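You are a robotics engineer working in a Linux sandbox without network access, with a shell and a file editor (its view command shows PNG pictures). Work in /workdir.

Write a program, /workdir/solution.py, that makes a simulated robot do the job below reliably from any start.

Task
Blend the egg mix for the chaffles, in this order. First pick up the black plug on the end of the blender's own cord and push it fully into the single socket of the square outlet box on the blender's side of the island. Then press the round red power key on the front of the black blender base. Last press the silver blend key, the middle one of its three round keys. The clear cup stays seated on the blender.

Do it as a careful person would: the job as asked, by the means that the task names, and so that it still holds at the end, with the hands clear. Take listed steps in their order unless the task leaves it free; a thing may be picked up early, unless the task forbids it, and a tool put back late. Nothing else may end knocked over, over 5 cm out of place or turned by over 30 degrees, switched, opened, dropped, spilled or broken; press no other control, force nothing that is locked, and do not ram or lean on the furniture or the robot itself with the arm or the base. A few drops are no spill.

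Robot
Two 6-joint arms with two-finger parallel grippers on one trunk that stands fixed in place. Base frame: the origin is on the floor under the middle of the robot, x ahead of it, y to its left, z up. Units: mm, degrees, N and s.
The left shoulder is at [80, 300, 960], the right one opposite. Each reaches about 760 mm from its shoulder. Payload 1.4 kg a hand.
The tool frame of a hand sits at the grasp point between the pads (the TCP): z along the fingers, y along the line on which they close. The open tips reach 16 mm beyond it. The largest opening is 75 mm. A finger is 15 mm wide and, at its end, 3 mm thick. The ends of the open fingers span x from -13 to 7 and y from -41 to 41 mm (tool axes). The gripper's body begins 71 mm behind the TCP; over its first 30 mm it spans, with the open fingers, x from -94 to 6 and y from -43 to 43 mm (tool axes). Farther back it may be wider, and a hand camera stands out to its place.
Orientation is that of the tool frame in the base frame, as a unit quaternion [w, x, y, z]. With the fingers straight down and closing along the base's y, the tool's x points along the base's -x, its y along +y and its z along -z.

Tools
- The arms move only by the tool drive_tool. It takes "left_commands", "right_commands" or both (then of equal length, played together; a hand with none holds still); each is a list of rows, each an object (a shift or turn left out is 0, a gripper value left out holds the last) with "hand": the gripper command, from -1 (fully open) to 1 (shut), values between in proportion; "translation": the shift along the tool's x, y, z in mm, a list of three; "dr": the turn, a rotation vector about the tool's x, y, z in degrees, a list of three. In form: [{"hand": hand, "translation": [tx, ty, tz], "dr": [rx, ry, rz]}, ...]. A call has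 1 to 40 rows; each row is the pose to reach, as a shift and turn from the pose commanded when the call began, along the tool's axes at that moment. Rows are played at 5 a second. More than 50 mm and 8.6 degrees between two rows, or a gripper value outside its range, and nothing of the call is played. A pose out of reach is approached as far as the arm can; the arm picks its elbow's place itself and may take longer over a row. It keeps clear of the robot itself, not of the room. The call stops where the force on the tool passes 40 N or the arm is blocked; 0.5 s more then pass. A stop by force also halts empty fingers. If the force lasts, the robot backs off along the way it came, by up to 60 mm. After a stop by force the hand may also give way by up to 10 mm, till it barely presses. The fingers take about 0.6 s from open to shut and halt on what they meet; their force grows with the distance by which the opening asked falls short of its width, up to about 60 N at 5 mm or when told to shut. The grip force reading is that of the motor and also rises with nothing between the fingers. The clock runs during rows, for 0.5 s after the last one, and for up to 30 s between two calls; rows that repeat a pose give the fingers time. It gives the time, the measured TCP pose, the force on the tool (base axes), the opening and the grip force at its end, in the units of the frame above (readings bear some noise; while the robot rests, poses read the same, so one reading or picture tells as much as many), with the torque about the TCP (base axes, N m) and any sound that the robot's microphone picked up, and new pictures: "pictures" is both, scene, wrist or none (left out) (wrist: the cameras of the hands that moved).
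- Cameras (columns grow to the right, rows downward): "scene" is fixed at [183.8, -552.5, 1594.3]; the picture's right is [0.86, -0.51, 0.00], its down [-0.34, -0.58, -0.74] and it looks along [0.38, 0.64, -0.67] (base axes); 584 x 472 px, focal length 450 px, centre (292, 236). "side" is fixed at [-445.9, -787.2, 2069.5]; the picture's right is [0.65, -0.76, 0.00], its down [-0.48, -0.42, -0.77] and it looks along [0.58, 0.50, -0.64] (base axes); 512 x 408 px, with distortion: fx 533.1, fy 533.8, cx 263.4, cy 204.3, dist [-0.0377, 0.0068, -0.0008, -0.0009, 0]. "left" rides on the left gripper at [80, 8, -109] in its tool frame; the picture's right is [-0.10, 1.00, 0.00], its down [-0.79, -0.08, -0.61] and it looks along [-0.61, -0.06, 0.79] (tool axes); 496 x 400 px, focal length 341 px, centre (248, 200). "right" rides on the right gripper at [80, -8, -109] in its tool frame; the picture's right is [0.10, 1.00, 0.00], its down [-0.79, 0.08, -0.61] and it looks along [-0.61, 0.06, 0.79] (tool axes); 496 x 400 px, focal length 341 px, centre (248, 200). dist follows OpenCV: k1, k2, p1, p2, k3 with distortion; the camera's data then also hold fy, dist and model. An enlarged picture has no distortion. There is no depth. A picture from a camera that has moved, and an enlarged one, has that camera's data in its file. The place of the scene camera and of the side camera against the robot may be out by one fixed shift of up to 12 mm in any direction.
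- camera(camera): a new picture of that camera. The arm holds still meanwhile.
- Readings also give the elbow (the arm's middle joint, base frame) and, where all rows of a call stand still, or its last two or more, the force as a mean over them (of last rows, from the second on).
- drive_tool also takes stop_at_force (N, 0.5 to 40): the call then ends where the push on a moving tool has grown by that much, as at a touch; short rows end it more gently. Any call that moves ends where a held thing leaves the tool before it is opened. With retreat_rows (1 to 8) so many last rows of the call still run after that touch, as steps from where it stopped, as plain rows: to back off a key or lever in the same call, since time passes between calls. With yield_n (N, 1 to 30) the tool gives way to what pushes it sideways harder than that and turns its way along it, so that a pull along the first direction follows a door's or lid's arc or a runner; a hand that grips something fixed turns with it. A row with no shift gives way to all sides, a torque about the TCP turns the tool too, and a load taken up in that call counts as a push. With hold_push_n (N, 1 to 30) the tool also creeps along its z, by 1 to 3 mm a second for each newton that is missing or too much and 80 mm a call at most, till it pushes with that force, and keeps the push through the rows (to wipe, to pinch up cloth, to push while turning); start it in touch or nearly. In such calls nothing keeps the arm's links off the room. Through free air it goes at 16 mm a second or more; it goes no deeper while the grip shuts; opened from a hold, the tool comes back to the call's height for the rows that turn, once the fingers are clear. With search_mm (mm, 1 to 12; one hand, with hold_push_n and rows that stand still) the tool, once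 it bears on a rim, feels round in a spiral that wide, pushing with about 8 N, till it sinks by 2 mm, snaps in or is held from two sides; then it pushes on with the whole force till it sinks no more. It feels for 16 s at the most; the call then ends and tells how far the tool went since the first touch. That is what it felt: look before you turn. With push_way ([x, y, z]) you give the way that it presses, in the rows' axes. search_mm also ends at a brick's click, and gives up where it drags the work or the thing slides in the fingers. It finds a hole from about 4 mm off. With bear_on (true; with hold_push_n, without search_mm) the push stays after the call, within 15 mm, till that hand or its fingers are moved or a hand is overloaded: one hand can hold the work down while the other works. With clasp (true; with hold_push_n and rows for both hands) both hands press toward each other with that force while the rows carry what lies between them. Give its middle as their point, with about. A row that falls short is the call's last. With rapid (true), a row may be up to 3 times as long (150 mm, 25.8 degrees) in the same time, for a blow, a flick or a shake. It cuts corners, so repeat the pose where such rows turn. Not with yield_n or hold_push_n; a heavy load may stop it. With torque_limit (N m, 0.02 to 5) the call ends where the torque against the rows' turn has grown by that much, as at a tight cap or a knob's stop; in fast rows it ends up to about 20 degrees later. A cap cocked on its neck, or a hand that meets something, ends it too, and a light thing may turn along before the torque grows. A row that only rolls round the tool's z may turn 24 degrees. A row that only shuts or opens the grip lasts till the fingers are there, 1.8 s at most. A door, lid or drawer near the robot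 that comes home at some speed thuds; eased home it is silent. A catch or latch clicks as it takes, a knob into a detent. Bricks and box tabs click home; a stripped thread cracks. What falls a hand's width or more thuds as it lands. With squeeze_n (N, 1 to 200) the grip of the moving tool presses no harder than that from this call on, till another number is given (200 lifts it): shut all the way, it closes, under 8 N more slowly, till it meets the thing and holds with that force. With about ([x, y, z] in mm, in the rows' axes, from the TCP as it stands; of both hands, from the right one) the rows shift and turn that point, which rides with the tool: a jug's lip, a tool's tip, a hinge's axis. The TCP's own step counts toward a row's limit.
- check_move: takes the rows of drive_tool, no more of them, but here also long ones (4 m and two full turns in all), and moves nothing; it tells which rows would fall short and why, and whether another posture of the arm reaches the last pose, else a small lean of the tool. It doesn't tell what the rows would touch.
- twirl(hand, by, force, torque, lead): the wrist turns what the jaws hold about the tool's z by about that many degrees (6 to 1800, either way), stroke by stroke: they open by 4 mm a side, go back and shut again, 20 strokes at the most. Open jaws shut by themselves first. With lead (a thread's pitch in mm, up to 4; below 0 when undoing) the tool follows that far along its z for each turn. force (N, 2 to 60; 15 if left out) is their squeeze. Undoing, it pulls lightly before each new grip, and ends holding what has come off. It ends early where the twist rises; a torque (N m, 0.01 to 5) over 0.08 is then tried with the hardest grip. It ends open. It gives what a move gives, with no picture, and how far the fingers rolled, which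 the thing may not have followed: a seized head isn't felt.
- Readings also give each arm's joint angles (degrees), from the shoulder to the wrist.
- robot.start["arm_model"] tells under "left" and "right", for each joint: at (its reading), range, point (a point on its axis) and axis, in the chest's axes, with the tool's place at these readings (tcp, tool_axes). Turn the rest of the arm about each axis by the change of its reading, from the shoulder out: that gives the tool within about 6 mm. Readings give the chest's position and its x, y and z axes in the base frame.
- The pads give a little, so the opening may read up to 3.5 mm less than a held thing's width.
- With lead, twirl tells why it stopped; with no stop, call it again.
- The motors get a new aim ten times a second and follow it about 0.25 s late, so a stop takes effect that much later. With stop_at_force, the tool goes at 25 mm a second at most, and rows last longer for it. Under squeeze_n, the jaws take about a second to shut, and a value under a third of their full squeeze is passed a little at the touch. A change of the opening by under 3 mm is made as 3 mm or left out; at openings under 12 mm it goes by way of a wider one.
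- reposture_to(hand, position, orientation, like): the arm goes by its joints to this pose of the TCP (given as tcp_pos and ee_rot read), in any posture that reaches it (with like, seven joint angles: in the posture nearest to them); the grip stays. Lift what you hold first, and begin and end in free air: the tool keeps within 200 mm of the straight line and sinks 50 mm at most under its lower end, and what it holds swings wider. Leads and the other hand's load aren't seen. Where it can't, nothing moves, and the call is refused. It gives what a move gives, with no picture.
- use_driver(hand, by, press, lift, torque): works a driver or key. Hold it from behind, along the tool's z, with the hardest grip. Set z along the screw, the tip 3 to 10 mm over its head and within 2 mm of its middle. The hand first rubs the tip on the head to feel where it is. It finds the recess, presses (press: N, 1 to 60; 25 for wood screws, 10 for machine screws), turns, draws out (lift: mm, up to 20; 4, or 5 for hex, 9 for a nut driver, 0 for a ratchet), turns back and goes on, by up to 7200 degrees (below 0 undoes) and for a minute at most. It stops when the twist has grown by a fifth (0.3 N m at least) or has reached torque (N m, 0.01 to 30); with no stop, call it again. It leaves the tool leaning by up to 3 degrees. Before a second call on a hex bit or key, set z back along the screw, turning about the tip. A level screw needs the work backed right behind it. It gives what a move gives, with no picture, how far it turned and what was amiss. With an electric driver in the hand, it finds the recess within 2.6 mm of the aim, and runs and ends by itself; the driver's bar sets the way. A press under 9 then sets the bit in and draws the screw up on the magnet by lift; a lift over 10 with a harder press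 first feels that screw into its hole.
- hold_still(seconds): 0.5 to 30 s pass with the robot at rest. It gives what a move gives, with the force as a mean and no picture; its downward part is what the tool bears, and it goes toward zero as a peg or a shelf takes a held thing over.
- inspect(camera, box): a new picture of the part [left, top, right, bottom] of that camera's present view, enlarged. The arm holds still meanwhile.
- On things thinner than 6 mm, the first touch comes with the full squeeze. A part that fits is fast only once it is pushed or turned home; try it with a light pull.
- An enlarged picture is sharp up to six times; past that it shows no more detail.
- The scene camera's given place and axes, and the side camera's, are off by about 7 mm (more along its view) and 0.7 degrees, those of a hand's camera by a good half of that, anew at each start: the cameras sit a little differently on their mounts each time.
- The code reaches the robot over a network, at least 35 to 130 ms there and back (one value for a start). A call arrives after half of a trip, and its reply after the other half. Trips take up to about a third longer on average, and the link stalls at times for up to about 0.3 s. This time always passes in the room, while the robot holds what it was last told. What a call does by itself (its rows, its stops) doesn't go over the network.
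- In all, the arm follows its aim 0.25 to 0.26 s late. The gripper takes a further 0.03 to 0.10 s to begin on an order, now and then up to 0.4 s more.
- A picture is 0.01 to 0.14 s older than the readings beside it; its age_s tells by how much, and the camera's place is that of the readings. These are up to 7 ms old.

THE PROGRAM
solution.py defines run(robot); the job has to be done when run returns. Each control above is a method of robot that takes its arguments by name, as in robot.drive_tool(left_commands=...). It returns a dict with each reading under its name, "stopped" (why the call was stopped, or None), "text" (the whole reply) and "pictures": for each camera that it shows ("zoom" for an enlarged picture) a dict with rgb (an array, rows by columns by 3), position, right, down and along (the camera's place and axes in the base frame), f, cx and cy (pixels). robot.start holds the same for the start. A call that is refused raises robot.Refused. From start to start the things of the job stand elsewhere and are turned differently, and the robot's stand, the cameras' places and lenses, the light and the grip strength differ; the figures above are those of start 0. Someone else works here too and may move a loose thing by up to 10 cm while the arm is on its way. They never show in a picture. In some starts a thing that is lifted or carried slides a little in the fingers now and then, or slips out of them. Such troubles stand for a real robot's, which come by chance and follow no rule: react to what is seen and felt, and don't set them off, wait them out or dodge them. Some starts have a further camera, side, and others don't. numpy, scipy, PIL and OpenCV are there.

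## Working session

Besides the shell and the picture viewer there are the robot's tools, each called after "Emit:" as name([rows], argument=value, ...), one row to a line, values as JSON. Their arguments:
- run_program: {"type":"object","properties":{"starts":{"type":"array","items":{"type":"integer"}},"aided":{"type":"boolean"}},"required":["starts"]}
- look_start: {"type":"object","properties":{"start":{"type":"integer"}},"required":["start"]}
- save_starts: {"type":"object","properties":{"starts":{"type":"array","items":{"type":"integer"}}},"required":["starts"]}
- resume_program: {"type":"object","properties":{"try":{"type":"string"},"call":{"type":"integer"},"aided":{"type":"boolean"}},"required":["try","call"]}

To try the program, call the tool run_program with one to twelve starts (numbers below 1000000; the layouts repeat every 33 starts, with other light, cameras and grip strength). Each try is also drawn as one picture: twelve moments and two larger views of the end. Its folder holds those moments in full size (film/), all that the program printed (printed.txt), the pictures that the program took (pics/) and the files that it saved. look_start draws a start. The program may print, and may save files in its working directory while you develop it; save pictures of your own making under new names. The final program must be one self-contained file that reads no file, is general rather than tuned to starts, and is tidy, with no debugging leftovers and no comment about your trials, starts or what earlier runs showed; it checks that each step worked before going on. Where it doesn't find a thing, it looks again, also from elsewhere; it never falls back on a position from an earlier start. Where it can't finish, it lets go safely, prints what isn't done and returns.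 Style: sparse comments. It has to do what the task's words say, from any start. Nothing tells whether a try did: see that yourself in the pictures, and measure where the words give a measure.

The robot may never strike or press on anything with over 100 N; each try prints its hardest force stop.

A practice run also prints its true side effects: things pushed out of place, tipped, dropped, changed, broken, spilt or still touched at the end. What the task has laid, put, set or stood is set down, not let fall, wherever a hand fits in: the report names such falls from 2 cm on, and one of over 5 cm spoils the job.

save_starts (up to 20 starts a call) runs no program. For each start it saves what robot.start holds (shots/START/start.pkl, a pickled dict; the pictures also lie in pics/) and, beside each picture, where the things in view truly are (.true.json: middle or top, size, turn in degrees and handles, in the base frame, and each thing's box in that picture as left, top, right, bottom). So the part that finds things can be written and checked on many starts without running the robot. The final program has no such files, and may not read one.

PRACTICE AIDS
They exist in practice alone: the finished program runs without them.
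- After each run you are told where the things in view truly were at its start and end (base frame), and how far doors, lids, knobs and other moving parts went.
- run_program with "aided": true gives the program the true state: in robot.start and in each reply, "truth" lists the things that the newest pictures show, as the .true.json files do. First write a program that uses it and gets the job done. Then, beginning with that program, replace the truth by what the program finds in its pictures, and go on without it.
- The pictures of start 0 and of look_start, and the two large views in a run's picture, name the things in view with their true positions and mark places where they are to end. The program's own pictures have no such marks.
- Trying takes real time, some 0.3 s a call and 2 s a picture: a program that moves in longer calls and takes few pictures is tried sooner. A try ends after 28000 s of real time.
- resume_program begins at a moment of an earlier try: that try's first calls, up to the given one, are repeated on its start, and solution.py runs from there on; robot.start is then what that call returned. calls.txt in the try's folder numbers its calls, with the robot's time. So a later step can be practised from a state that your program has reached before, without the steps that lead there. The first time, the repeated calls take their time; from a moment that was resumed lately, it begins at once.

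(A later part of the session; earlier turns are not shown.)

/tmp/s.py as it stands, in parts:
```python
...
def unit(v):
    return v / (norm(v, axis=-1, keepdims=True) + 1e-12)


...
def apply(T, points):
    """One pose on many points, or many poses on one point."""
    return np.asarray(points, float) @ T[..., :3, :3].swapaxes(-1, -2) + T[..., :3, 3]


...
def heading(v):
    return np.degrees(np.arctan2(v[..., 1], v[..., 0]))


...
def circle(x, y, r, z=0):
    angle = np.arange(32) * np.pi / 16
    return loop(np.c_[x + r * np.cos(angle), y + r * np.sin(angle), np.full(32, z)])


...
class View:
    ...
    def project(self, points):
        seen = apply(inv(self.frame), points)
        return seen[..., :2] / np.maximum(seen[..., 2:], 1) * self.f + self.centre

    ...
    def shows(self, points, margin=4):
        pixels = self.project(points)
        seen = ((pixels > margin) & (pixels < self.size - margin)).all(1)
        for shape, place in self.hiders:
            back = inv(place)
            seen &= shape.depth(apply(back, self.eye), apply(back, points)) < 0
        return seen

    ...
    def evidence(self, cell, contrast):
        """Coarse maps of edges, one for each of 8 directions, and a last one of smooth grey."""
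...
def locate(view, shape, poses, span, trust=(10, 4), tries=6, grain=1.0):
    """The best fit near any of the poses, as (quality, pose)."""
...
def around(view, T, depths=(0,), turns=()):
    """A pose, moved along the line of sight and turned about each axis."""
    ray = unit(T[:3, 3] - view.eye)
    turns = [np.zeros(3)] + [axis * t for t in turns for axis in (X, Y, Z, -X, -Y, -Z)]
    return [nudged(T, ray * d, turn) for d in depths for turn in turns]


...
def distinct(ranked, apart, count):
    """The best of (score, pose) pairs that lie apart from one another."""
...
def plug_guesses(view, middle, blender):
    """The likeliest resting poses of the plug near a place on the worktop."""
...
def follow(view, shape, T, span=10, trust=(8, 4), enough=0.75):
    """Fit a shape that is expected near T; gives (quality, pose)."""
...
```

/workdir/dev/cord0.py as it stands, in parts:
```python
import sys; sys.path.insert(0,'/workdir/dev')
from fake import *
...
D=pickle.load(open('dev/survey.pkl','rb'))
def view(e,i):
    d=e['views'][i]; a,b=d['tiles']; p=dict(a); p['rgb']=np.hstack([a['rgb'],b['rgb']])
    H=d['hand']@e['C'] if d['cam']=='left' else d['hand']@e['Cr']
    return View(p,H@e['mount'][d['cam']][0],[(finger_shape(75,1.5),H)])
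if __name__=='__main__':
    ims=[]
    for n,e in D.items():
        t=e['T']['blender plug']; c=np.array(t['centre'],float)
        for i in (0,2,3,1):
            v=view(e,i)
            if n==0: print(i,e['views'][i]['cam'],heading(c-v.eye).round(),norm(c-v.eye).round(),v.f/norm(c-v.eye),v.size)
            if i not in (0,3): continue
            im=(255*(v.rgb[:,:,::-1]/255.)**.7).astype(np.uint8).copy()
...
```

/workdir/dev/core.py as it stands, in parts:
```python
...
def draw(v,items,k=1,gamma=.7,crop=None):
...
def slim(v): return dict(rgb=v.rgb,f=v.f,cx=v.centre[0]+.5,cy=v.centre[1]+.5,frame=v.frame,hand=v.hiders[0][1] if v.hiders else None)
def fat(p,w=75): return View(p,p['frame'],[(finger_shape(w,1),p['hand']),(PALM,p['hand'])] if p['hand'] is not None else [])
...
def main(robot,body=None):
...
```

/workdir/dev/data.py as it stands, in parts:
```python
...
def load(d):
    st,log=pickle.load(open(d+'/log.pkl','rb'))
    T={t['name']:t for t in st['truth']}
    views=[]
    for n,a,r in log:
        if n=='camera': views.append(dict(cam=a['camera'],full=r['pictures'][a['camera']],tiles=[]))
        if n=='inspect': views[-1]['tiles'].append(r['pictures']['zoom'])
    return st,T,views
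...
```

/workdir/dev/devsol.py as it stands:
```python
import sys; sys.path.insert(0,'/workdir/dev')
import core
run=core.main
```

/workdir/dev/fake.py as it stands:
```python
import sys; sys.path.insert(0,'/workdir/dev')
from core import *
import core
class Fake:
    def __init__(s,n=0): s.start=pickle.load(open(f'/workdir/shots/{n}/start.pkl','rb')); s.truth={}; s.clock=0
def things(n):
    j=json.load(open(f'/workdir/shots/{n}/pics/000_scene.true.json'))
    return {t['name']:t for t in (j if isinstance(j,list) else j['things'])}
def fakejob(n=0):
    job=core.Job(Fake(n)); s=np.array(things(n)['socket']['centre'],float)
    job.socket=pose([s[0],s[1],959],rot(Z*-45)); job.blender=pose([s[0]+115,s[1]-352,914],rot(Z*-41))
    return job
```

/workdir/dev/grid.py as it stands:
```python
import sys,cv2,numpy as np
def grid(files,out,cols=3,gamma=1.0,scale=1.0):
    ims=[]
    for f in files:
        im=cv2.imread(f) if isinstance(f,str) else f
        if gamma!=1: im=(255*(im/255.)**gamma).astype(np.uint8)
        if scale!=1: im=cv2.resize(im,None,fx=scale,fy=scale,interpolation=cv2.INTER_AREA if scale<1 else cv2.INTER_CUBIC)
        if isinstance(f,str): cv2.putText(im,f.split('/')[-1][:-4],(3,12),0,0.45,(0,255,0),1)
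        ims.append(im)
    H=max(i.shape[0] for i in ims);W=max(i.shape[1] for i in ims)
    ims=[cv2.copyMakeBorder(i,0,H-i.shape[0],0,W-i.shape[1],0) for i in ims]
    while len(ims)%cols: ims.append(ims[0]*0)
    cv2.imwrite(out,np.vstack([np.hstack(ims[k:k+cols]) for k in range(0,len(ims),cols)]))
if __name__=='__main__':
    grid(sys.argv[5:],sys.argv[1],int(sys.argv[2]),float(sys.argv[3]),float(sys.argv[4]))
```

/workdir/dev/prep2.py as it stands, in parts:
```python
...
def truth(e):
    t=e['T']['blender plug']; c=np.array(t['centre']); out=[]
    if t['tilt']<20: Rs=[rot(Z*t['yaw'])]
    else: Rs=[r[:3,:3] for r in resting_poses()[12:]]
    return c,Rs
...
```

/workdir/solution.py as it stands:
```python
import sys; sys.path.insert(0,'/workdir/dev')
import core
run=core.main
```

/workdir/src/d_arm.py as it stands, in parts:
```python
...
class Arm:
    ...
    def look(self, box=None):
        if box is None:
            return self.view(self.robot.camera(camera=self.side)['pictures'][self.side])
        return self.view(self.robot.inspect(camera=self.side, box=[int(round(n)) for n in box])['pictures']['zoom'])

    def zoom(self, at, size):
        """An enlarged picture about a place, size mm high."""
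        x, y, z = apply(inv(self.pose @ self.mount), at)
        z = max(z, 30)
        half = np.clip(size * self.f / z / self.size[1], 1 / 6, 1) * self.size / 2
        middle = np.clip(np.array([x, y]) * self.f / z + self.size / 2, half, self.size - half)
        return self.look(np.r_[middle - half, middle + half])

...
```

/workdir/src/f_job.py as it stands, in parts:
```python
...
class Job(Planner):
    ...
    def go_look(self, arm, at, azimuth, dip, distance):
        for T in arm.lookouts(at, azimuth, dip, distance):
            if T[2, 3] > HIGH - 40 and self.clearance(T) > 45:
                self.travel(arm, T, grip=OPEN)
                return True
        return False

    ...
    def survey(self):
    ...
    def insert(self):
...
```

View /workdir/view/a.png

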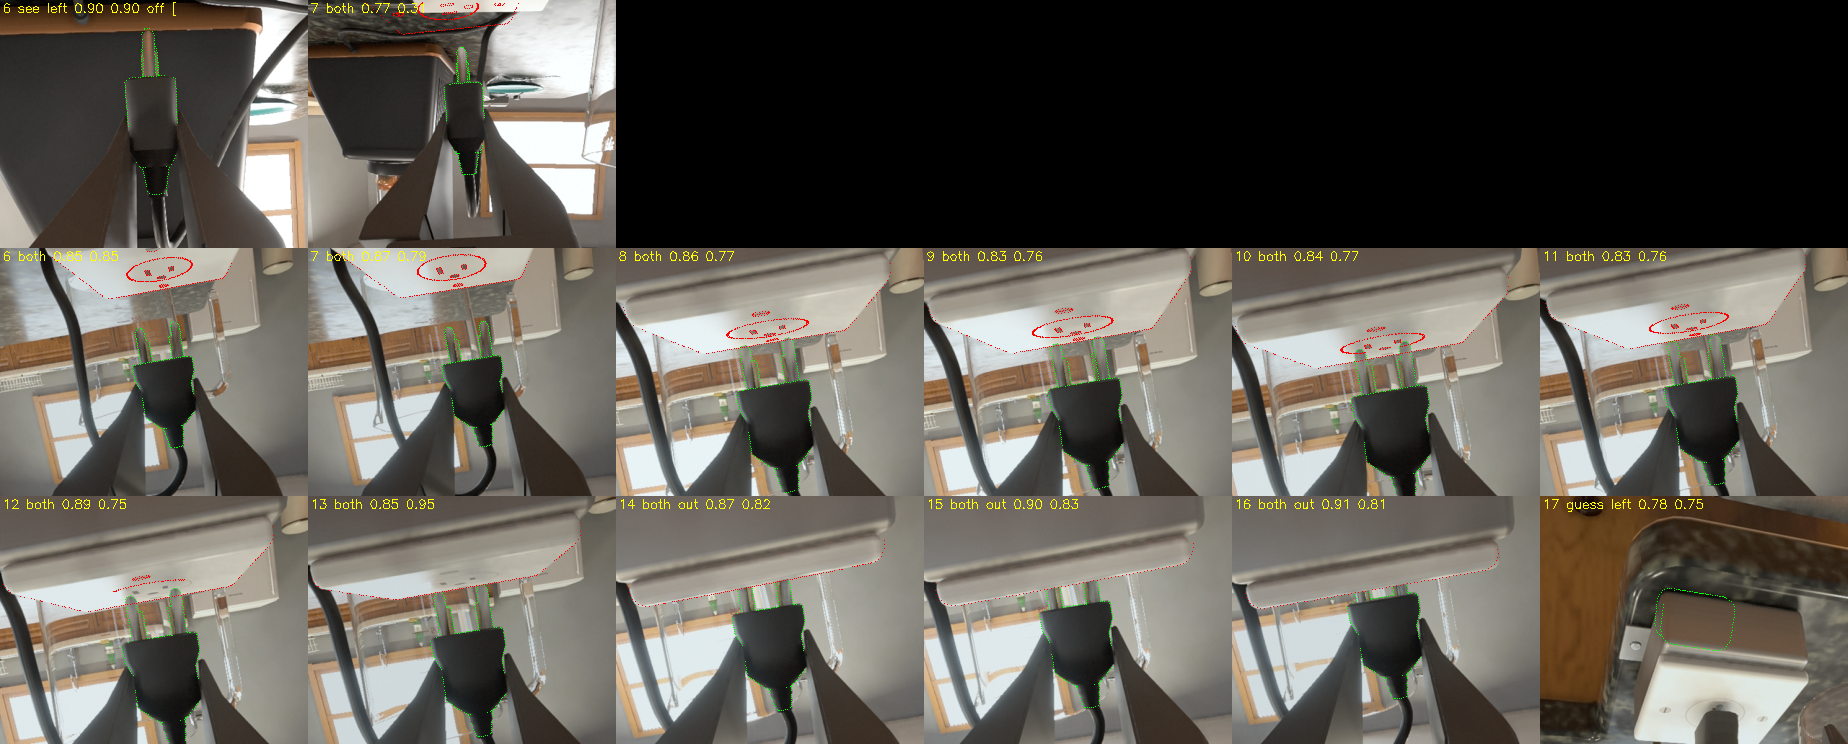

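```bash
cd /workdir; sed -i 's/for i in (0,2,3,1):/for i in (0,2):/; s/if i not in (0,3): continue/pass/' dev/cord0.py; python dev/cord0.py
```

```text
0 right 38.0 411.0 1.6578461290802313 [992 400]
2 left -37.0 351.0 1.939809181526485 [992 400]
```

View /workdir/view/a.png

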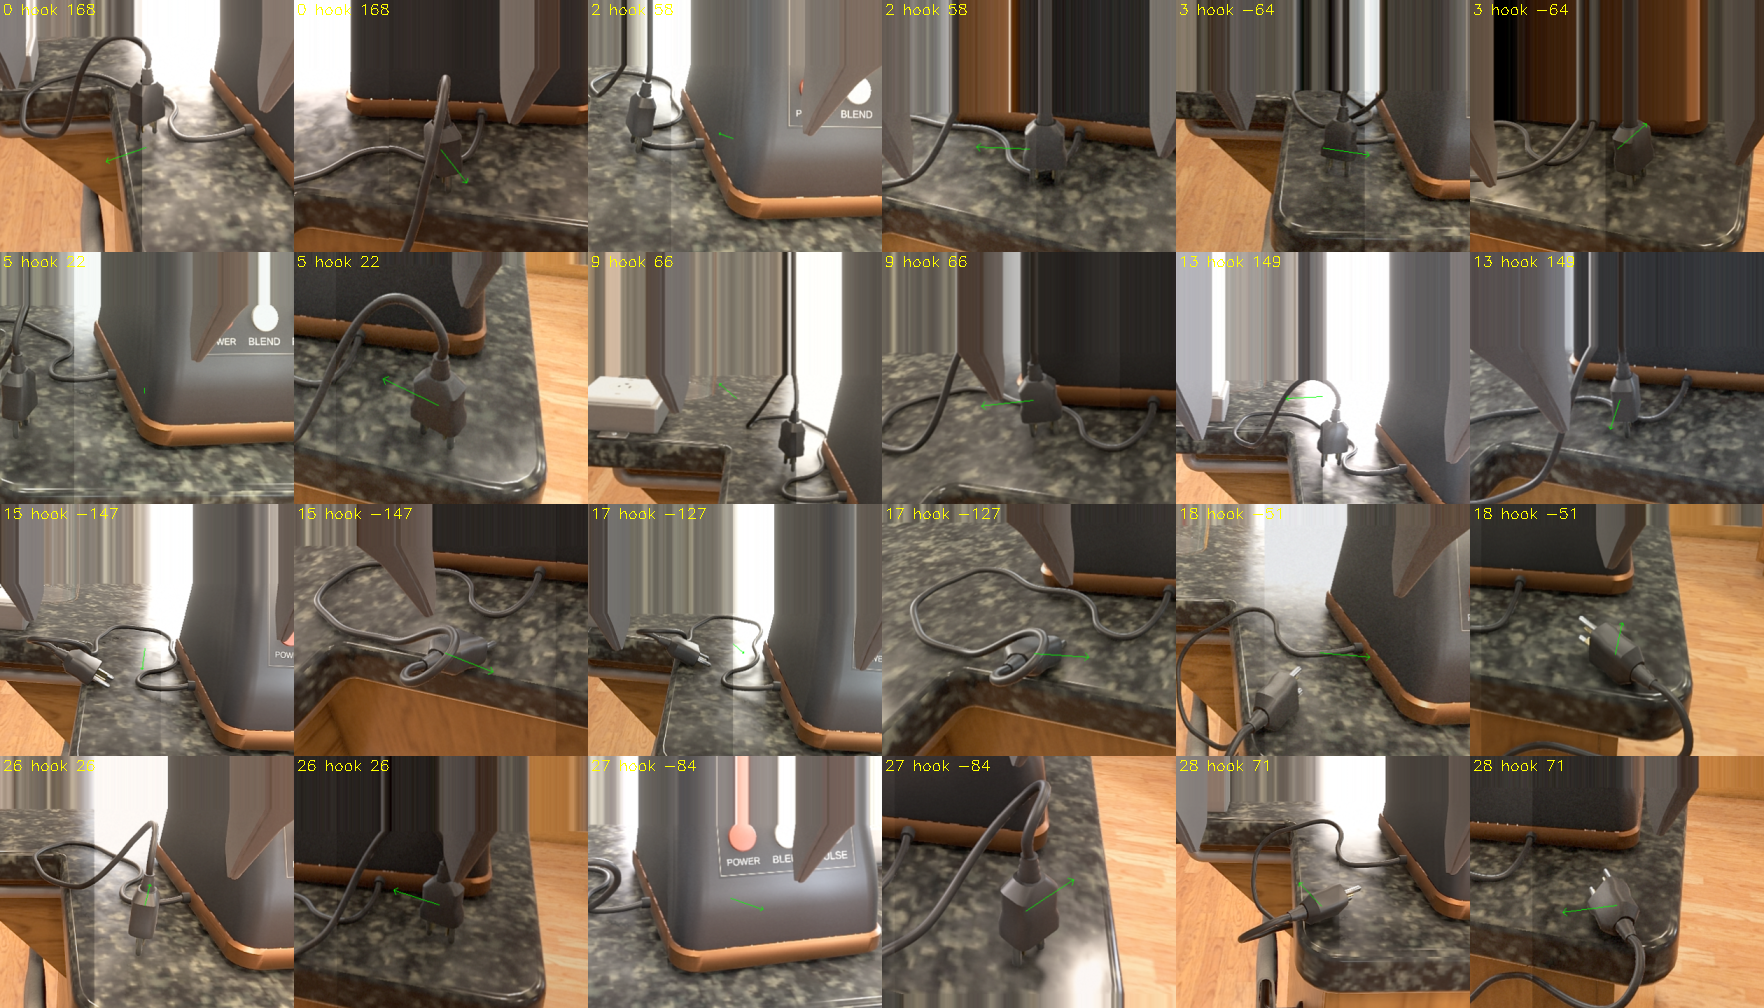

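```bash
cd /workdir; cat > dev/cord1.py <<'E'
import sys; sys.path.insert(0,'/workdir/dev')
from cord0 import *
import time
def cord_evidence(view, points, ways):
    maps = view.evidence(1, PLUG.contrast)
    pixels = view.project(points)
    across = view.project(points + 3 * unit(np.cross(ways, points - view.eye))) - pixels
    kind = np.round(np.arctan2(across[:, 1], across[:, 0]) * 8 / np.pi).astype(int) % 8
    def at(kind, pixels):
        u, v = np.clip(pixels.round().astype(int), 0, view.size - 1).T
        return maps[kind, v, u] / 100
    a, b = at(kind, pixels + across), at(kind, pixels - across)
    foreshortened = norm(np.cross(ways, unit(points - view.eye)), axis=1)
    return np.where(view.shows(points), ((a + b + np.minimum(a, b)) / 3 + W * at(8, pixels)) * foreshortened, U)
W,U=0.3,0.25
def trace(views, length=180, step=6):
    angle = np.arange(8) * np.pi / 4
    bends = np.vstack([np.zeros(3)] + [np.c_[np.cos(angle + b), np.sin(angle + b), 0 * angle] * b for b in (8, 17)])
    turns = rot(bends)
    paths, axes, scores = np.array([[48 * Z]]), np.eye(3)[None], np.zeros(1)
    for _ in range(length // step):
        axes = (axes[:, None] @ turns).reshape(-1, 3, 3)
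        parent = np.repeat(np.arange(len(paths)), len(turns))
        ways = axes[:, :, 2]
        ends = paths[parent, -1] + step * ways
        gain = sum(cord_evidence(v, apply(T, ends - ways * b), ways @ T[:3, :3].T) for v, T in views for b in (1, 4)) / (2 * len(views))
        scores = (scores[:, None] - 0.06 * (norm(bends, axis=1) / 17) ** 2).ravel() + gain
        scores -= 0.1*np.maximum(0, WORKTOP - 3 - apply(views[0][1], ends)[:, 2]).clip(0,3)
        order = np.argsort(-scores)
        first = np.unique(np.c_[ends / 2.5, ways * 4][order].round(), axis=0, return_index=True)[1]
        best = order[np.sort(first)[:400]]
        paths, axes, scores = np.concatenate([paths[parent[best]], ends[best, None]], 1), axes[best], scores[best]
    return scores[0] / (length // step), paths[0]
if __name__=='__main__':
    ims=[]
    for n,e in D.items():
        t=e['T']['blender plug']; c=np.array(t['centre'],float)
        vs=[]
        for i in (2,0):
            v=view(e,i)
            if i==2: P=[e['plug'][2]]; q,T=follow(v,PLUG,P[0],20,enough=2)
            else: q,T=locate(v,PLUG,around(v,vs[0][1],(-15,0,15),(4,)),45)
            vs.append((v,T))
        t0=time.time(); s,path=trace(vs); T=vs[0][1]
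        side=apply(T,path[5])-apply(T,Z*path[5,2]); 
        print(n,'%.2f'%s,'q %.2f'%q,'first',path[5],'az %.0f'%heading(side),'hook',(t['yaw']+360)%360-180,'%.1fs'%(time.time()-t0))
        for v,T in vs:
            im=(255*(v.rgb[:,:,::-1]/255.)**.7).astype(np.uint8).copy()
            for u in v.project(apply(T,path)): cv2.circle(im,tuple(u.round().astype(int)),1,(0,255,0),-1)
            im=cv2.getRectSubPix(im,(420,330),tuple(v.project(apply(T,Z*30)).astype(float)))[::-1,::-1].copy()
            im=cv2.resize(im,None,fx=.65,fy=.65,interpolation=cv2.INTER_AREA)
            cv2.putText(im,f"{n}",(2,14),0,.5,(0,255,255),1); ims.append(im)
    grid(ims,'view/a.png',6)
E
python dev/cord1.py
```

```text
0 0.45 q 0.88 first [-9.5  0.5 74.3] az 164 hook 168.0 2.2s
2 0.32 q 0.51 first [-2.1 10.1 76. ] az -18 hook 58.0 1.4s
3 0.25 q 0.73 first [ 1.6  5.4 77.3] az -166 hook -64.0 1.8s
5 0.44 q 0.50 first [-11.7   0.7  73. ] az 17 hook 22.0 1.3s
9 0.30 q 0.90 first [-6.6  0.8 76.9] az 61 hook 66.0 1.7s
13 0.39 q 0.92 first [-5.4  6.  74.7] az 101 hook 149.0 1.7s
15 0.31 q 0.66 first [-19.6   1.7  68.4] az 91 hook -147.0 1.9s
17 0.33 q 0.64 first [-17.3   2.7  70.9] az 42 hook -127.0 1.5s
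18 0.26 q 0.73 first [ 2.5 -4.  77.2] az 91 hook -51.0 2.1s
26 0.29 q 0.82 first [-6.6  0.9 77. ] az 16 hook 26.0 2.0s
27 0.29 q 0.48 first [-8.1 -0.5 75.7] az -82 hook -84.0 1.7s
28 0.23 q 0.78 first [ 9.3 -1.1 75. ] az 72 hook 71.0 1.9s
```

View /workdir/view/a.png

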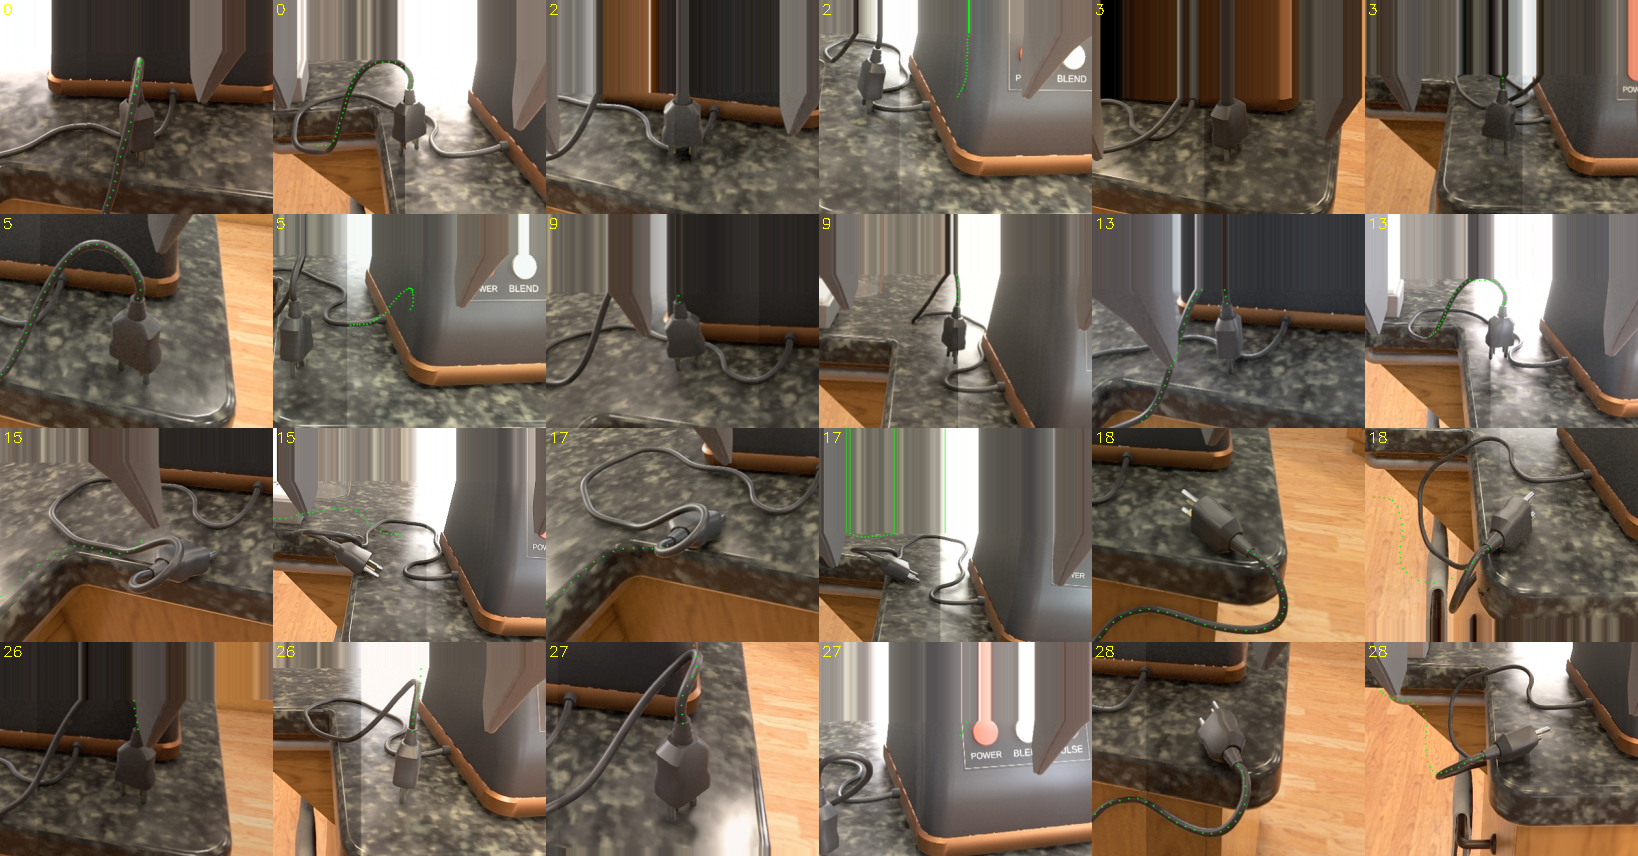

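```bash
cd /workdir; cat > dev/e3.py <<'E'
import sys; sys.path.insert(0,'/workdir/dev')
import core
from core import *
def body(robot):
    job=core.Job(robot); job.survey()
    middle = apply(job.blender, [-165, -15, 25]); ahead = heading(job.blender[:3, 0])
    out=dict(socket=job.socket,blender=job.blender,panel=job.panel,views=[],middle=middle)
    for arm,turn,dip in ((job.left,15,38),(job.right,92,32),(job.left,-20,30),(job.right,70,45),(job.left,50,38)):
        if not job.go_look(arm,middle,ahead+turn,dip,340): continue
        tiles=[slim(arm.look(np.tile(arm.size,2)*box)) for box in ([0,0,.57,.57],[.43,0,1,.57])]
        c=np.array(robot.truth['blender plug']['centre'],float)
        out['views'].append(dict(side=arm.side,turn=turn,tiles=tiles,wide=slim(arm.zoom(c+Z*22,175)),near=slim(arm.zoom(c,110)) if len(out['views'])<2 else None))
    out['truth']=dict(robot.truth)
    pickle.dump(out,open('out.pkl','wb'))
def run(robot): core.main(robot,body)
E
cp dev/e3.py solution.py
```

```text
(no output)
```

Emit:
run_program(starts=[33,35,36,37,46,47,48,50,51,53,61,63], aided=true)

```text
start 33: the program ran to its end; ended at 20 s after 30 calls; force stops 0; side effects: none; picture: runs/020_start33/film.png
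truly, at the start (base frame, mm): blender plug middle [582.0, 13.0, 947.0], turned -12.0 degrees; socket middle [589.0, 243.0, 948.0], turned 135.0 degrees; power key middle [620.0, -157.0, 1016.0], slid to -0.0 (shut 0.0, open 2.0); blend key middle [647.0, -181.0, 1016.0], slid to -0.0 (shut 0.0, open 2.0); blender cord middle [589.0, 67.0, 933.0]; pulse key middle [674.0, -204.0, 1016.0], slid to -0.0 (shut 0.0, open 2.0); measuring jug middle [712.0, 316.0, 986.0], turned 135.0 degrees; blender base middle [704.0, -109.0, 1020.0], turned 139.0 degrees; blender lid middle [721.0, -96.0, 1107.0], turned 139.0 degrees
truly, at the end (base frame, mm): blender plug middle [582.0, 13.0, 947.0], turned -12.0 degrees; socket middle [589.0, 243.0, 948.0], turned 135.0 degrees; power key middle [620.0, -157.0, 1016.0], slid to -0.0 (shut 0.0, open 2.0); blend key middle [647.0, -181.0, 1016.0], slid to -0.0 (shut 0.0, open 2.0); blender cord middle [589.0, 67.0, 933.0]; pulse key middle [674.0, -204.0, 1016.0], slid to -0.0 (shut 0.0, open 2.0); blender lid middle [721.0, -96.0, 1107.0], turned 139.0 degrees; blender base middle [704.0, -109.0, 1020.0], turned 139.0 degrees; blender cup middle [721.0, -96.0, 1195.0], turned 139.0 degrees; measuring jug middle [712.0, 316.0, 986.0], turned 135.0 degrees
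truly, parts that move: power key slides from 0 (shut) to 2 (open) mm: -0 at the start, -0 to -0 on the way, -0 at the end; blend key slides from 0 (shut) to 2 (open) mm: -0 at the start, -0 to -0 on the way, -0 at the end; pulse key slides from 0 (shut) to 2 (open) mm: -0 at the start, -0 to -0 on the way, -0 at the end

start 35: the program ran to its end; ended at 20 s after 30 calls; force stops 0; side effects: none; picture: runs/020_start35/film.png
truly, at the start (base frame, mm): blender plug middle [597.0, 56.0, 947.0], turned -122.0 degrees; socket middle [589.0, 313.0, 948.0], turned 135.0 degrees; power key middle [620.0, -86.0, 1016.0], slid to -0.0 (shut 0.0, open 2.0); blend key middle [647.0, -110.0, 1016.0], slid to -0.0 (shut 0.0, open 2.0); blender cord middle [659.0, 114.0, 937.0]; measuring jug middle [712.0, 387.0, 986.0], turned 135.0 degrees; pulse key middle [674.0, -134.0, 1016.0], slid to -0.0 (shut 0.0, open 2.0); blender base middle [704.0, -38.0, 1020.0], turned 139.0 degrees
truly, at the end (base frame, mm): blender plug middle [597.0, 56.0, 947.0], turned -122.0 degrees; socket middle [589.0, 313.0, 948.0], turned 135.0 degrees; power key middle [620.0, -86.0, 1016.0], slid to -0.0 (shut 0.0, open 2.0); blend key middle [647.0, -110.0, 1016.0], slid to -0.0 (shut 0.0, open 2.0); blender cord middle [659.0, 114.0, 937.0]; pulse key middle [674.0, -134.0, 1016.0], slid to -0.0 (shut 0.0, open 2.0); blender lid middle [721.0, -25.0, 1107.0], turned 139.0 degrees; blender base middle [704.0, -38.0, 1020.0], turned 139.0 degrees; blender cup middle [721.0, -25.0, 1195.0], turned 139.0 degrees; measuring jug middle [712.0, 387.0, 986.0], turned 135.0 degrees
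truly, parts that move: power key slides from 0 (shut) to 2 (open) mm: -0 at the start, -0 to -0 on the way, -0 at the end; blend key slides from 0 (shut) to 2 (open) mm: -0 at the start, -0 to -0 on the way, -0 at the end; pulse key slides from 0 (shut) to 2 (open) mm: -0 at the start, -0 to -0 on the way, -0 at the end

start 36: the program ran to its end; ended at 21 s after 30 calls; force stops 0; side effects: none; picture: runs/020_start36/film.png
truly, at the start (base frame, mm): blender plug middle [586.0, 47.0, 947.0], turned 116.0 degrees; socket middle [624.0, 349.0, 948.0], turned 135.0 degrees; power key middle [655.0, -51.0, 1016.0], slid to -0.0 (shut 0.0, open 2.0); blend key middle [682.0, -75.0, 1016.0], slid to -0.0 (shut 0.0, open 2.0); blender cord middle [662.0, 115.0, 938.0]; measuring jug middle [747.0, 422.0, 986.0], turned 135.0 degrees; pulse key middle [710.0, -98.0, 1016.0], slid to -0.0 (shut 0.0, open 2.0)
truly, at the end (base frame, mm): blender plug middle [586.0, 47.0, 947.0], turned 116.0 degrees; socket middle [624.0, 349.0, 948.0], turned 135.0 degrees; power key middle [655.0, -51.0, 1016.0], slid to -0.0 (shut 0.0, open 2.0); blend key middle [682.0, -75.0, 1016.0], slid to -0.0 (shut 0.0, open 2.0); blender cord middle [662.0, 115.0, 938.0]; pulse key middle [710.0, -98.0, 1016.0], slid to -0.0 (shut 0.0, open 2.0); blender base middle [740.0, -3.0, 1020.0], turned 139.0 degrees; blender lid middle [756.0, 10.0, 1107.0], turned 139.0 degrees; blender cup middle [756.0, 10.0, 1195.0], turned 139.0 degrees; measuring jug middle [747.0, 422.0, 986.0], turned 135.0 degrees
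truly, parts that move: power key slides from 0 (shut) to 2 (open) mm: -0 at the start, -0 to -0 on the way, -0 at the end; blend key slides from 0 (shut) to 2 (open) mm: -0 at the start, -0 to -0 on the way, -0 at the end; pulse key slides from 0 (shut) to 2 (open) mm: -0 at the start, -0 to -0 on the way, -0 at the end

start 37: the program ran to its end; ended at 20 s after 26 calls; force stops 0; side effects: none; picture: runs/020_start37/film.png
truly, at the start (base frame, mm): blender plug middle [606.0, 109.0, 947.0], turned -68.0 degrees; socket middle [589.0, 313.0, 948.0], turned 135.0 degrees; power key middle [620.0, -86.0, 1016.0], slid to -0.0 (shut 0.0, open 2.0); blend key middle [647.0, -110.0, 1016.0], slid to -0.0 (shut 0.0, open 2.0); blender cord middle [653.0, 143.0, 937.0]; measuring jug middle [712.0, 387.0, 986.0], turned 135.0 degrees; pulse key middle [674.0, -134.0, 1016.0], slid to -0.0 (shut 0.0, open 2.0); blender base middle [704.0, -38.0, 1020.0], turned 139.0 degrees
truly, at the end (base frame, mm): blender plug middle [606.0, 109.0, 947.0], turned -68.0 degrees; socket middle [589.0, 313.0, 948.0], turned 135.0 degrees; power key middle [620.0, -86.0, 1016.0], slid to -0.0 (shut 0.0, open 2.0); blend key middle [647.0, -110.0, 1016.0], slid to -0.0 (shut 0.0, open 2.0); pulse key middle [674.0, -134.0, 1016.0], slid to -0.0 (shut 0.0, open 2.0); blender lid middle [721.0, -25.0, 1107.0], turned 139.0 degrees; blender base middle [704.0, -38.0, 1020.0], turned 139.0 degrees; blender cord middle [653.0, 143.0, 937.0]; blender cup middle [721.0, -25.0, 1195.0], turned 139.0 degrees; measuring jug middle [712.0, 387.0, 986.0], turned 135.0 degrees
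truly, parts that move: power key slides from 0 (shut) to 2 (open) mm: -0 at the start, -0 to -0 on the way, -0 at the end; blend key slides from 0 (shut) to 2 (open) mm: -0 at the start, -0 to -0 on the way, -0 at the end; pulse key slides from 0 (shut) to 2 (open) mm: -0 at the start, -0 to -0 on the way, -0 at the end

start 46: the program ran to its end; ended at 22 s after 30 calls; force stops 0; side effects: none; picture: runs/020_start46/film.png
truly, at the start (base frame, mm): blender plug middle [669.0, 80.0, 947.0], turned -31.0 degrees; socket middle [660.0, 313.0, 948.0], turned 135.0 degrees; power key middle [691.0, -86.0, 1016.0], slid to -0.0 (shut 0.0, open 2.0); blend key middle [718.0, -110.0, 1016.0], slid to -0.0 (shut 0.0, open 2.0); blender cord middle [685.0, 137.0, 936.0]; pulse key middle [745.0, -134.0, 1016.0], slid to -0.0 (shut 0.0, open 2.0); measuring jug middle [783.0, 387.0, 986.0], turned 135.0 degrees
truly, at the end (base frame, mm): blender plug middle [669.0, 80.0, 947.0], turned -31.0 degrees; socket middle [660.0, 313.0, 948.0], turned 135.0 degrees; power key middle [691.0, -86.0, 1016.0], slid to -0.0 (shut 0.0, open 2.0); blend key middle [718.0, -110.0, 1016.0], slid to -0.0 (shut 0.0, open 2.0); blender cord middle [685.0, 137.0, 936.0]; pulse key middle [745.0, -134.0, 1016.0], slid to -0.0 (shut 0.0, open 2.0); blender base middle [775.0, -38.0, 1020.0], turned 139.0 degrees; blender lid middle [792.0, -25.0, 1107.0], turned 139.0 degrees; blender cup middle [792.0, -25.0, 1195.0], turned 139.0 degrees; measuring jug middle [783.0, 387.0, 986.0], turned 135.0 degrees
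truly, parts that move: power key slides from 0 (shut) to 2 (open) mm: -0 at the start, -0 to -0 on the way, -0 at the end; blend key slides from 0 (shut) to 2 (open) mm: -0 at the start, -0 to -0 on the way, -0 at the end; pulse key slides from 0 (shut) to 2 (open) mm: -0 at the start, -0 to -0 on the way, -0 at the end

start 47: the program ran to its end; ended at 23 s after 30 calls; force stops 0; side effects: none; picture: runs/020_start47/film.png
truly, at the start (base frame, mm): blender plug middle [628.0, 71.0, 947.0], turned -147.0 degrees; socket middle [589.0, 313.0, 948.0], turned 135.0 degrees; power key middle [620.0, -86.0, 1016.0], slid to -0.0 (shut 0.0, open 2.0); blend key middle [647.0, -110.0, 1016.0], slid to -0.0 (shut 0.0, open 2.0); blender cord middle [678.0, 114.0, 936.0]; measuring jug middle [712.0, 387.0, 986.0], turned 135.0 degrees; pulse key middle [674.0, -134.0, 1016.0], slid to -0.0 (shut 0.0, open 2.0); blender base middle [704.0, -38.0, 1020.0], turned 139.0 degrees
truly, at the end (base frame, mm): blender plug middle [628.0, 71.0, 947.0], turned -147.0 degrees; socket middle [589.0, 313.0, 948.0], turned 135.0 degrees; power key middle [620.0, -86.0, 1016.0], slid to -0.0 (shut 0.0, open 2.0); blend key middle [647.0, -110.0, 1016.0], slid to -0.0 (shut 0.0, open 2.0); pulse key middle [674.0, -134.0, 1016.0], slid to -0.0 (shut 0.0, open 2.0); blender lid middle [721.0, -25.0, 1107.0], turned 139.0 degrees; blender cord middle [678.0, 114.0, 936.0]; blender base middle [704.0, -38.0, 1020.0], turned 139.0 degrees; blender cup middle [721.0, -25.0, 1195.0], turned 139.0 degrees; measuring jug middle [712.0, 387.0, 986.0], turned 135.0 degrees
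truly, parts that move: power key slides from 0 (shut) to 2 (open) mm: -0 at the start, -0 to -0 on the way, -0 at the end; blend key slides from 0 (shut) to 2 (open) mm: -0 at the start, -0 to -0 on the way, -0 at the end; pulse key slides from 0 (shut) to 2 (open) mm: -0 at the start, -0 to -0 on the way, -0 at the end

start 48: the program ran to its end; ended at 22 s after 30 calls; force stops 0; side effects: none; picture: runs/020_start48/film.png
truly, at the start (base frame, mm): blender plug middle [600.0, 139.0, 929.0], turned 33.0 degrees; socket middle [624.0, 349.0, 948.0], turned 135.0 degrees; power key middle [655.0, -51.0, 1016.0], slid to -0.0 (shut 0.0, open 2.0); blend key middle [682.0, -75.0, 1016.0], slid to -0.0 (shut 0.0, open 2.0); blender cord middle [669.0, 151.0, 928.0]; measuring jug middle [747.0, 422.0, 986.0], turned 135.0 degrees; pulse key middle [710.0, -98.0, 1016.0], slid to -0.0 (shut 0.0, open 2.0)
truly, at the end (base frame, mm): blender plug middle [600.0, 139.0, 929.0], turned 33.0 degrees; socket middle [624.0, 349.0, 948.0], turned 135.0 degrees; power key middle [655.0, -51.0, 1016.0], slid to -0.0 (shut 0.0, open 2.0); blend key middle [682.0, -75.0, 1016.0], slid to -0.0 (shut 0.0, open 2.0); blender cord middle [669.0, 151.0, 928.0]; blender lid middle [756.0, 10.0, 1107.0], turned 139.0 degrees; blender base middle [740.0, -3.0, 1020.0], turned 139.0 degrees; pulse key middle [710.0, -98.0, 1016.0], slid to -0.0 (shut 0.0, open 2.0); blender cup middle [756.0, 10.0, 1195.0], turned 139.0 degrees; measuring jug middle [747.0, 422.0, 986.0], turned 135.0 degrees
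truly, parts that move: power key slides from 0 (shut) to 2 (open) mm: -0 at the start, -0 to -0 on the way, -0 at the end; blend key slides from 0 (shut) to 2 (open) mm: -0 at the start, -0 to -0 on the way, -0 at the end; pulse key slides from 0 (shut) to 2 (open) mm: -0 at the start, -0 to -0 on the way, -0 at the end

start 50: the program ran to its end; ended at 20 s after 30 calls; force stops 0; side effects: none; picture: runs/020_start50/film.png
truly, at the start (base frame, mm): blender plug middle [640.0, 163.0, 928.0], turned 53.0 degrees; socket middle [624.0, 349.0, 948.0], turned 135.0 degrees; power key middle [655.0, -51.0, 1016.0], slid to -0.0 (shut 0.0, open 2.0); blend key middle [682.0, -75.0, 1016.0], slid to -0.0 (shut 0.0, open 2.0); blender cord middle [688.0, 162.0, 931.0]; measuring jug middle [747.0, 422.0, 986.0], turned 135.0 degrees; pulse key middle [710.0, -98.0, 1016.0], slid to -0.0 (shut 0.0, open 2.0)
truly, at the end (base frame, mm): blender plug middle [640.0, 163.0, 928.0], turned 53.0 degrees; socket middle [624.0, 349.0, 948.0], turned 135.0 degrees; power key middle [655.0, -51.0, 1016.0], slid to -0.0 (shut 0.0, open 2.0); blend key middle [682.0, -75.0, 1016.0], slid to -0.0 (shut 0.0, open 2.0); blender cord middle [688.0, 162.0, 931.0]; pulse key middle [710.0, -98.0, 1016.0], slid to -0.0 (shut 0.0, open 2.0); blender base middle [740.0, -3.0, 1020.0], turned 139.0 degrees; blender lid middle [756.0, 10.0, 1107.0], turned 139.0 degrees; blender cup middle [756.0, 10.0, 1195.0], turned 139.0 degrees; measuring jug middle [747.0, 422.0, 986.0], turned 135.0 degrees
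truly, parts that move: power key slides from 0 (shut) to 2 (open) mm: -0 at the start, -0 to -0 on the way, -0 at the end; blend key slides from 0 (shut) to 2 (open) mm: -0 at the start, -0 to -0 on the way, -0 at the end; pulse key slides from 0 (shut) to 2 (open) mm: -0 at the start, -0 to -0 on the way, -0 at the end

start 51: the program ran to its end; ended at 19 s after 30 calls; force stops 0; side effects: none; picture: runs/020_start51/film.png
truly, at the start (base frame, mm): blender plug middle [540.0, -25.0, 929.0], turned 129.0 degrees; socket middle [624.0, 278.0, 948.0], turned 135.0 degrees; power key middle [655.0, -122.0, 1016.0], slid to -0.0 (shut 0.0, open 2.0); blend key middle [682.0, -145.0, 1016.0], slid to -0.0 (shut 0.0, open 2.0); blender cord middle [583.0, 52.0, 879.0]; pulse key middle [710.0, -169.0, 1016.0], slid to -0.0 (shut 0.0, open 2.0); measuring jug middle [747.0, 351.0, 986.0], turned 135.0 degrees; blender base middle [740.0, -74.0, 1020.0], turned 139.0 degrees
truly, at the end (base frame, mm): blender plug middle [540.0, -25.0, 929.0], turned 129.0 degrees; socket middle [624.0, 278.0, 948.0], turned 135.0 degrees; power key middle [655.0, -122.0, 1016.0], slid to -0.0 (shut 0.0, open 2.0); blend key middle [682.0, -145.0, 1016.0], slid to -0.0 (shut 0.0, open 2.0); blender cord middle [583.0, 52.0, 879.0]; pulse key middle [710.0, -169.0, 1016.0], slid to -0.0 (shut 0.0, open 2.0); blender lid middle [756.0, -60.0, 1107.0], turned 139.0 degrees; blender base middle [740.0, -74.0, 1020.0], turned 139.0 degrees; blender cup middle [756.0, -60.0, 1195.0], turned 139.0 degrees; measuring jug middle [747.0, 351.0, 986.0], turned 135.0 degrees
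truly, parts that move: power key slides from 0 (shut) to 2 (open) mm: -0 at the start, -0 to -0 on the way, -0 at the end; blend key slides from 0 (shut) to 2 (open) mm: -0 at the start, -0 to -0 on the way, -0 at the end; pulse key slides from 0 (shut) to 2 (open) mm: -0 at the start, -0 to -0 on the way, -0 at the end

start 53: the program ran to its end; ended at 20 s after 30 calls; force stops 0; side effects: none; picture: runs/020_start53/film.png
truly, at the start (base frame, mm): blender plug middle [612.0, 57.0, 947.0], turned 9.0 degrees; socket middle [624.0, 278.0, 948.0], turned 135.0 degrees; power key middle [655.0, -122.0, 1016.0], slid to -0.0 (shut 0.0, open 2.0); blend key middle [682.0, -145.0, 1016.0], slid to -0.0 (shut 0.0, open 2.0); blender cord middle [614.0, 101.0, 929.0]; pulse key middle [710.0, -169.0, 1016.0], slid to -0.0 (shut 0.0, open 2.0); measuring jug middle [747.0, 351.0, 986.0], turned 135.0 degrees; blender base middle [740.0, -74.0, 1020.0], turned 139.0 degrees
truly, at the end (base frame, mm): blender plug middle [612.0, 57.0, 947.0], turned 9.0 degrees; socket middle [624.0, 278.0, 948.0], turned 135.0 degrees; power key middle [655.0, -122.0, 1016.0], slid to -0.0 (shut 0.0, open 2.0); blend key middle [682.0, -145.0, 1016.0], slid to -0.0 (shut 0.0, open 2.0); blender cord middle [614.0, 101.0, 929.0]; pulse key middle [710.0, -169.0, 1016.0], slid to -0.0 (shut 0.0, open 2.0); blender lid middle [756.0, -60.0, 1107.0], turned 139.0 degrees; blender base middle [740.0, -74.0, 1020.0], turned 139.0 degrees; blender cup middle [756.0, -60.0, 1195.0], turned 139.0 degrees; measuring jug middle [747.0, 351.0, 986.0], turned 135.0 degrees
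truly, parts that move: power key slides from 0 (shut) to 2 (open) mm: -0 at the start, -0 to -0 on the way, -0 at the end; blend key slides from 0 (shut) to 2 (open) mm: -0 at the start, -0 to -0 on the way, -0 at the end; pulse key slides from 0 (shut) to 2 (open) mm: -0 at the start, -0 to -0 on the way, -0 at the end

start 61: the program ran to its end; ended at 22 s after 30 calls; force stops 0; side effects: none; picture: runs/020_start61/film.png
truly, at the start (base frame, mm): blender plug middle [569.0, 7.0, 930.0], turned -109.0 degrees; socket middle [660.0, 313.0, 948.0], turned 135.0 degrees; power key middle [691.0, -86.0, 1016.0], slid to -0.0 (shut 0.0, open 2.0); blend key middle [718.0, -110.0, 1016.0], slid to -0.0 (shut 0.0, open 2.0); blender cord middle [631.0, 98.0, 890.0]; pulse key middle [745.0, -134.0, 1016.0], slid to -0.0 (shut 0.0, open 2.0); measuring jug middle [783.0, 387.0, 986.0], turned 135.0 degrees
truly, at the end (base frame, mm): blender plug middle [569.0, 7.0, 930.0], turned -109.0 degrees; socket middle [660.0, 313.0, 948.0], turned 135.0 degrees; power key middle [691.0, -86.0, 1016.0], slid to -0.0 (shut 0.0, open 2.0); blend key middle [718.0, -110.0, 1016.0], slid to -0.0 (shut 0.0, open 2.0); blender cord middle [631.0, 98.0, 890.0]; pulse key middle [745.0, -134.0, 1016.0], slid to -0.0 (shut 0.0, open 2.0); blender base middle [775.0, -38.0, 1020.0], turned 139.0 degrees; blender lid middle [792.0, -25.0, 1107.0], turned 139.0 degrees; blender cup middle [792.0, -25.0, 1195.0], turned 139.0 degrees; measuring jug middle [783.0, 387.0, 986.0], turned 135.0 degrees
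truly, parts that move: power key slides from 0 (shut) to 2 (open) mm: -0 at the start, -0 to -0 on the way, -0 at the end; blend key slides from 0 (shut) to 2 (open) mm: -0 at the start, -0 to -0 on the way, -0 at the end; pulse key slides from 0 (shut) to 2 (open) mm: -0 at the start, -0 to -0 on the way, -0 at the end

start 63: the program ran to its end; ended at 20 s after 30 calls; force stops 0; side effects: none; picture: runs/020_start63/film.png
truly, at the start (base frame, mm): blender plug middle [640.0, 146.0, 947.0], turned 62.0 degrees; socket middle [589.0, 313.0, 948.0], turned 135.0 degrees; power key middle [620.0, -86.0, 1016.0], slid to -0.0 (shut 0.0, open 2.0); blend key middle [647.0, -110.0, 1016.0], slid to -0.0 (shut 0.0, open 2.0); blender cord middle [684.0, 120.0, 936.0]; measuring jug middle [712.0, 387.0, 986.0], turned 135.0 degrees; pulse key middle [674.0, -134.0, 1016.0], slid to -0.0 (shut 0.0, open 2.0); blender base middle [704.0, -38.0, 1020.0], turned 139.0 degrees
truly, at the end (base frame, mm): blender plug middle [640.0, 146.0, 947.0], turned 62.0 degrees; socket middle [589.0, 313.0, 948.0], turned 135.0 degrees; power key middle [620.0, -86.0, 1016.0], slid to -0.0 (shut 0.0, open 2.0); blend key middle [647.0, -110.0, 1016.0], slid to -0.0 (shut 0.0, open 2.0); pulse key middle [674.0, -134.0, 1016.0], slid to -0.0 (shut 0.0, open 2.0); blender cord middle [684.0, 120.0, 936.0]; blender lid middle [721.0, -25.0, 1107.0], turned 139.0 degrees; blender base middle [704.0, -38.0, 1020.0], turned 139.0 degrees; blender cup middle [721.0, -25.0, 1195.0], turned 139.0 degrees; measuring jug middle [712.0, 387.0, 986.0], turned 135.0 degrees
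truly, parts that move: power key slides from 0 (shut) to 2 (open) mm: -0 at the start, -0 to -0 on the way, -0 at the end; blend key slides from 0 (shut) to 2 (open) mm: -0 at the start, -0 to -0 on the way, -0 at the end; pulse key slides from 0 (shut) to 2 (open) mm: -0 at the start, -0 to -0 on the way, -0 at the end
```

```bash
cd /workdir; cp dev/devsol.py solution.py; cat > dev/ds.py <<'E'
import sys; sys.path.insert(0,'/workdir/dev')
from fake import *
from grid import grid
import glob,time
DS={int(f.split('start')[1].split('/')[0]):pickle.load(open(f,'rb')) for f in sorted(glob.glob('/workdir/runs/020_*/out.pkl'))}
def up(v,items=(),pts=None,k=.55,label=''):
    im=draw(v,list(items))
    if pts is not None:
        for u in v.project(pts): cv2.circle(im,tuple(u.round().astype(int)),2,(0,255,255),-1)
    im=cv2.resize(im[::-1,::-1],None,fx=k,fy=k,interpolation=cv2.INTER_AREA)
    cv2.putText(im,label,(2,14),0,.5,(0,255,255),1); return im
E
cat > dev/t2.py <<'E'
from ds import *
for n,e in DS.items():
    c=np.array(e['truth']['blender plug']['centre'],float); out=[]
    for d in e['views']:
        t0=time.time(); g=[]
        for t in d['tiles']: g+=plug_guesses(fat(t),e['middle'],e['blender'])
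        g=distinct(g,25,4); v=fat(d['wide'])
        off=[norm(np.cross(apply(T,Z*14.5)-c,unit(c-v.eye))) for s,T in g]
        out.append(f"{d['side'][0]}{heading(c-v.eye):.0f}: "+' '.join(('*' if o<22 else '')+'%.0f'%(100*s) for (s,T),o in zip(g,off)))
        d['guesses']=g
    print(n,' | '.join(out),'%.1f'%(time.time()-t0),flush=True)
pickle.dump({n:[d['guesses'] for d in e['views']] for n,e in DS.items()},open('/tmp/guesses.pkl','wb'))
E
cd dev; python t2.py
```

```text
33 l-20: 67 *67 64 63 | r53: *82 72 53 51 | l-56: *69 67 65 64 | r33: *84 69 57 54 | l-19: 71 *69 64 64 4.1
35 l-24: *70 62 61 *60 | r47: *68 60 59 56 | l-57: 79 *75 62 59 | r26: *76 66 64 61 | l-19: 77 *76 68 68 3.3
36 l-37: *77 65 62 61 | r48: *79 68 65 63 | l-69: *81 *77 *71 69 | r22: *68 68 *67 67 | l-23: *74 71 65 61 3.0
37 l-21: *80 64 63 *61 | r49: *74 63 57 55 | l-59: *74 65 63 62 | l10: *73 68 68 63 3.7
46 l-21: *72 69 62 61 | r50: *71 *57 *57 55 | l-46: 62 60 60 58 | r30: *89 69 65 59 | l-32: 72 71 69 *67 3.0
47 l-18: 63 63 63 *62 | r45: 64 62 *62 59 | l-48: *75 67 64 63 | r27: *71 61 *61 60 | l-17: *65 65 60 60 3.3
48 l-20: 62 62 60 55 | r58: 73 68 62 58 | l-51: 61 60 57 *55 | r35: 70 *59 54 50 | l9: *74 71 68 68 2.7
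50 l-14: 70 68 62 61 | r54: *74 63 59 *58 | l-41: 64 59 57 56 | r35: 77 69 64 *64 | l4: 78 77 70 67 3.1
51 l-44: *81 69 68 64 | r58: *85 74 *64 63 | l-77: *86 67 64 *63 | r27: *81 68 67 *64 | l-64: *81 71 69 *68 3.2
53 l-20: *62 59 59 58 | r54: 82 *81 55 52 | l-57: 69 62 58 51 | r34: *78 69 67 61 | l-13: *77 61 58 57 2.6
61 l-47: 62 60 *60 59 | r56: *85 *80 *80 60 | l-69: *65 59 59 51 | r24: 71 65 *57 57 | l-30: *68 64 63 63 2.3
63 l-4: *80 73 61 61 | r52: 58 57 55 53 | l-34: 65 63 63 63 | r36: 78 67 61 54 | l3: 69 66 63 60 2.9
```

```bash
cd /workdir/dev; cat > t3.py <<'E'
from ds import *
G=pickle.load(open('/tmp/guesses.pkl','rb')); ims=[]
for n in (47,48,50,53,61,63):
    e=DS[n]
    for i in (0,1):
        for t in e['views'][i]['tiles'][::-1]:
            ims.append(up(fat(t),[(PLUG,T) for s,T in G[n][i]],k=.75,label=str(n)))
grid(ims,'../view/a.png',4)
E
python t3.py
```

```text
(no output)
```

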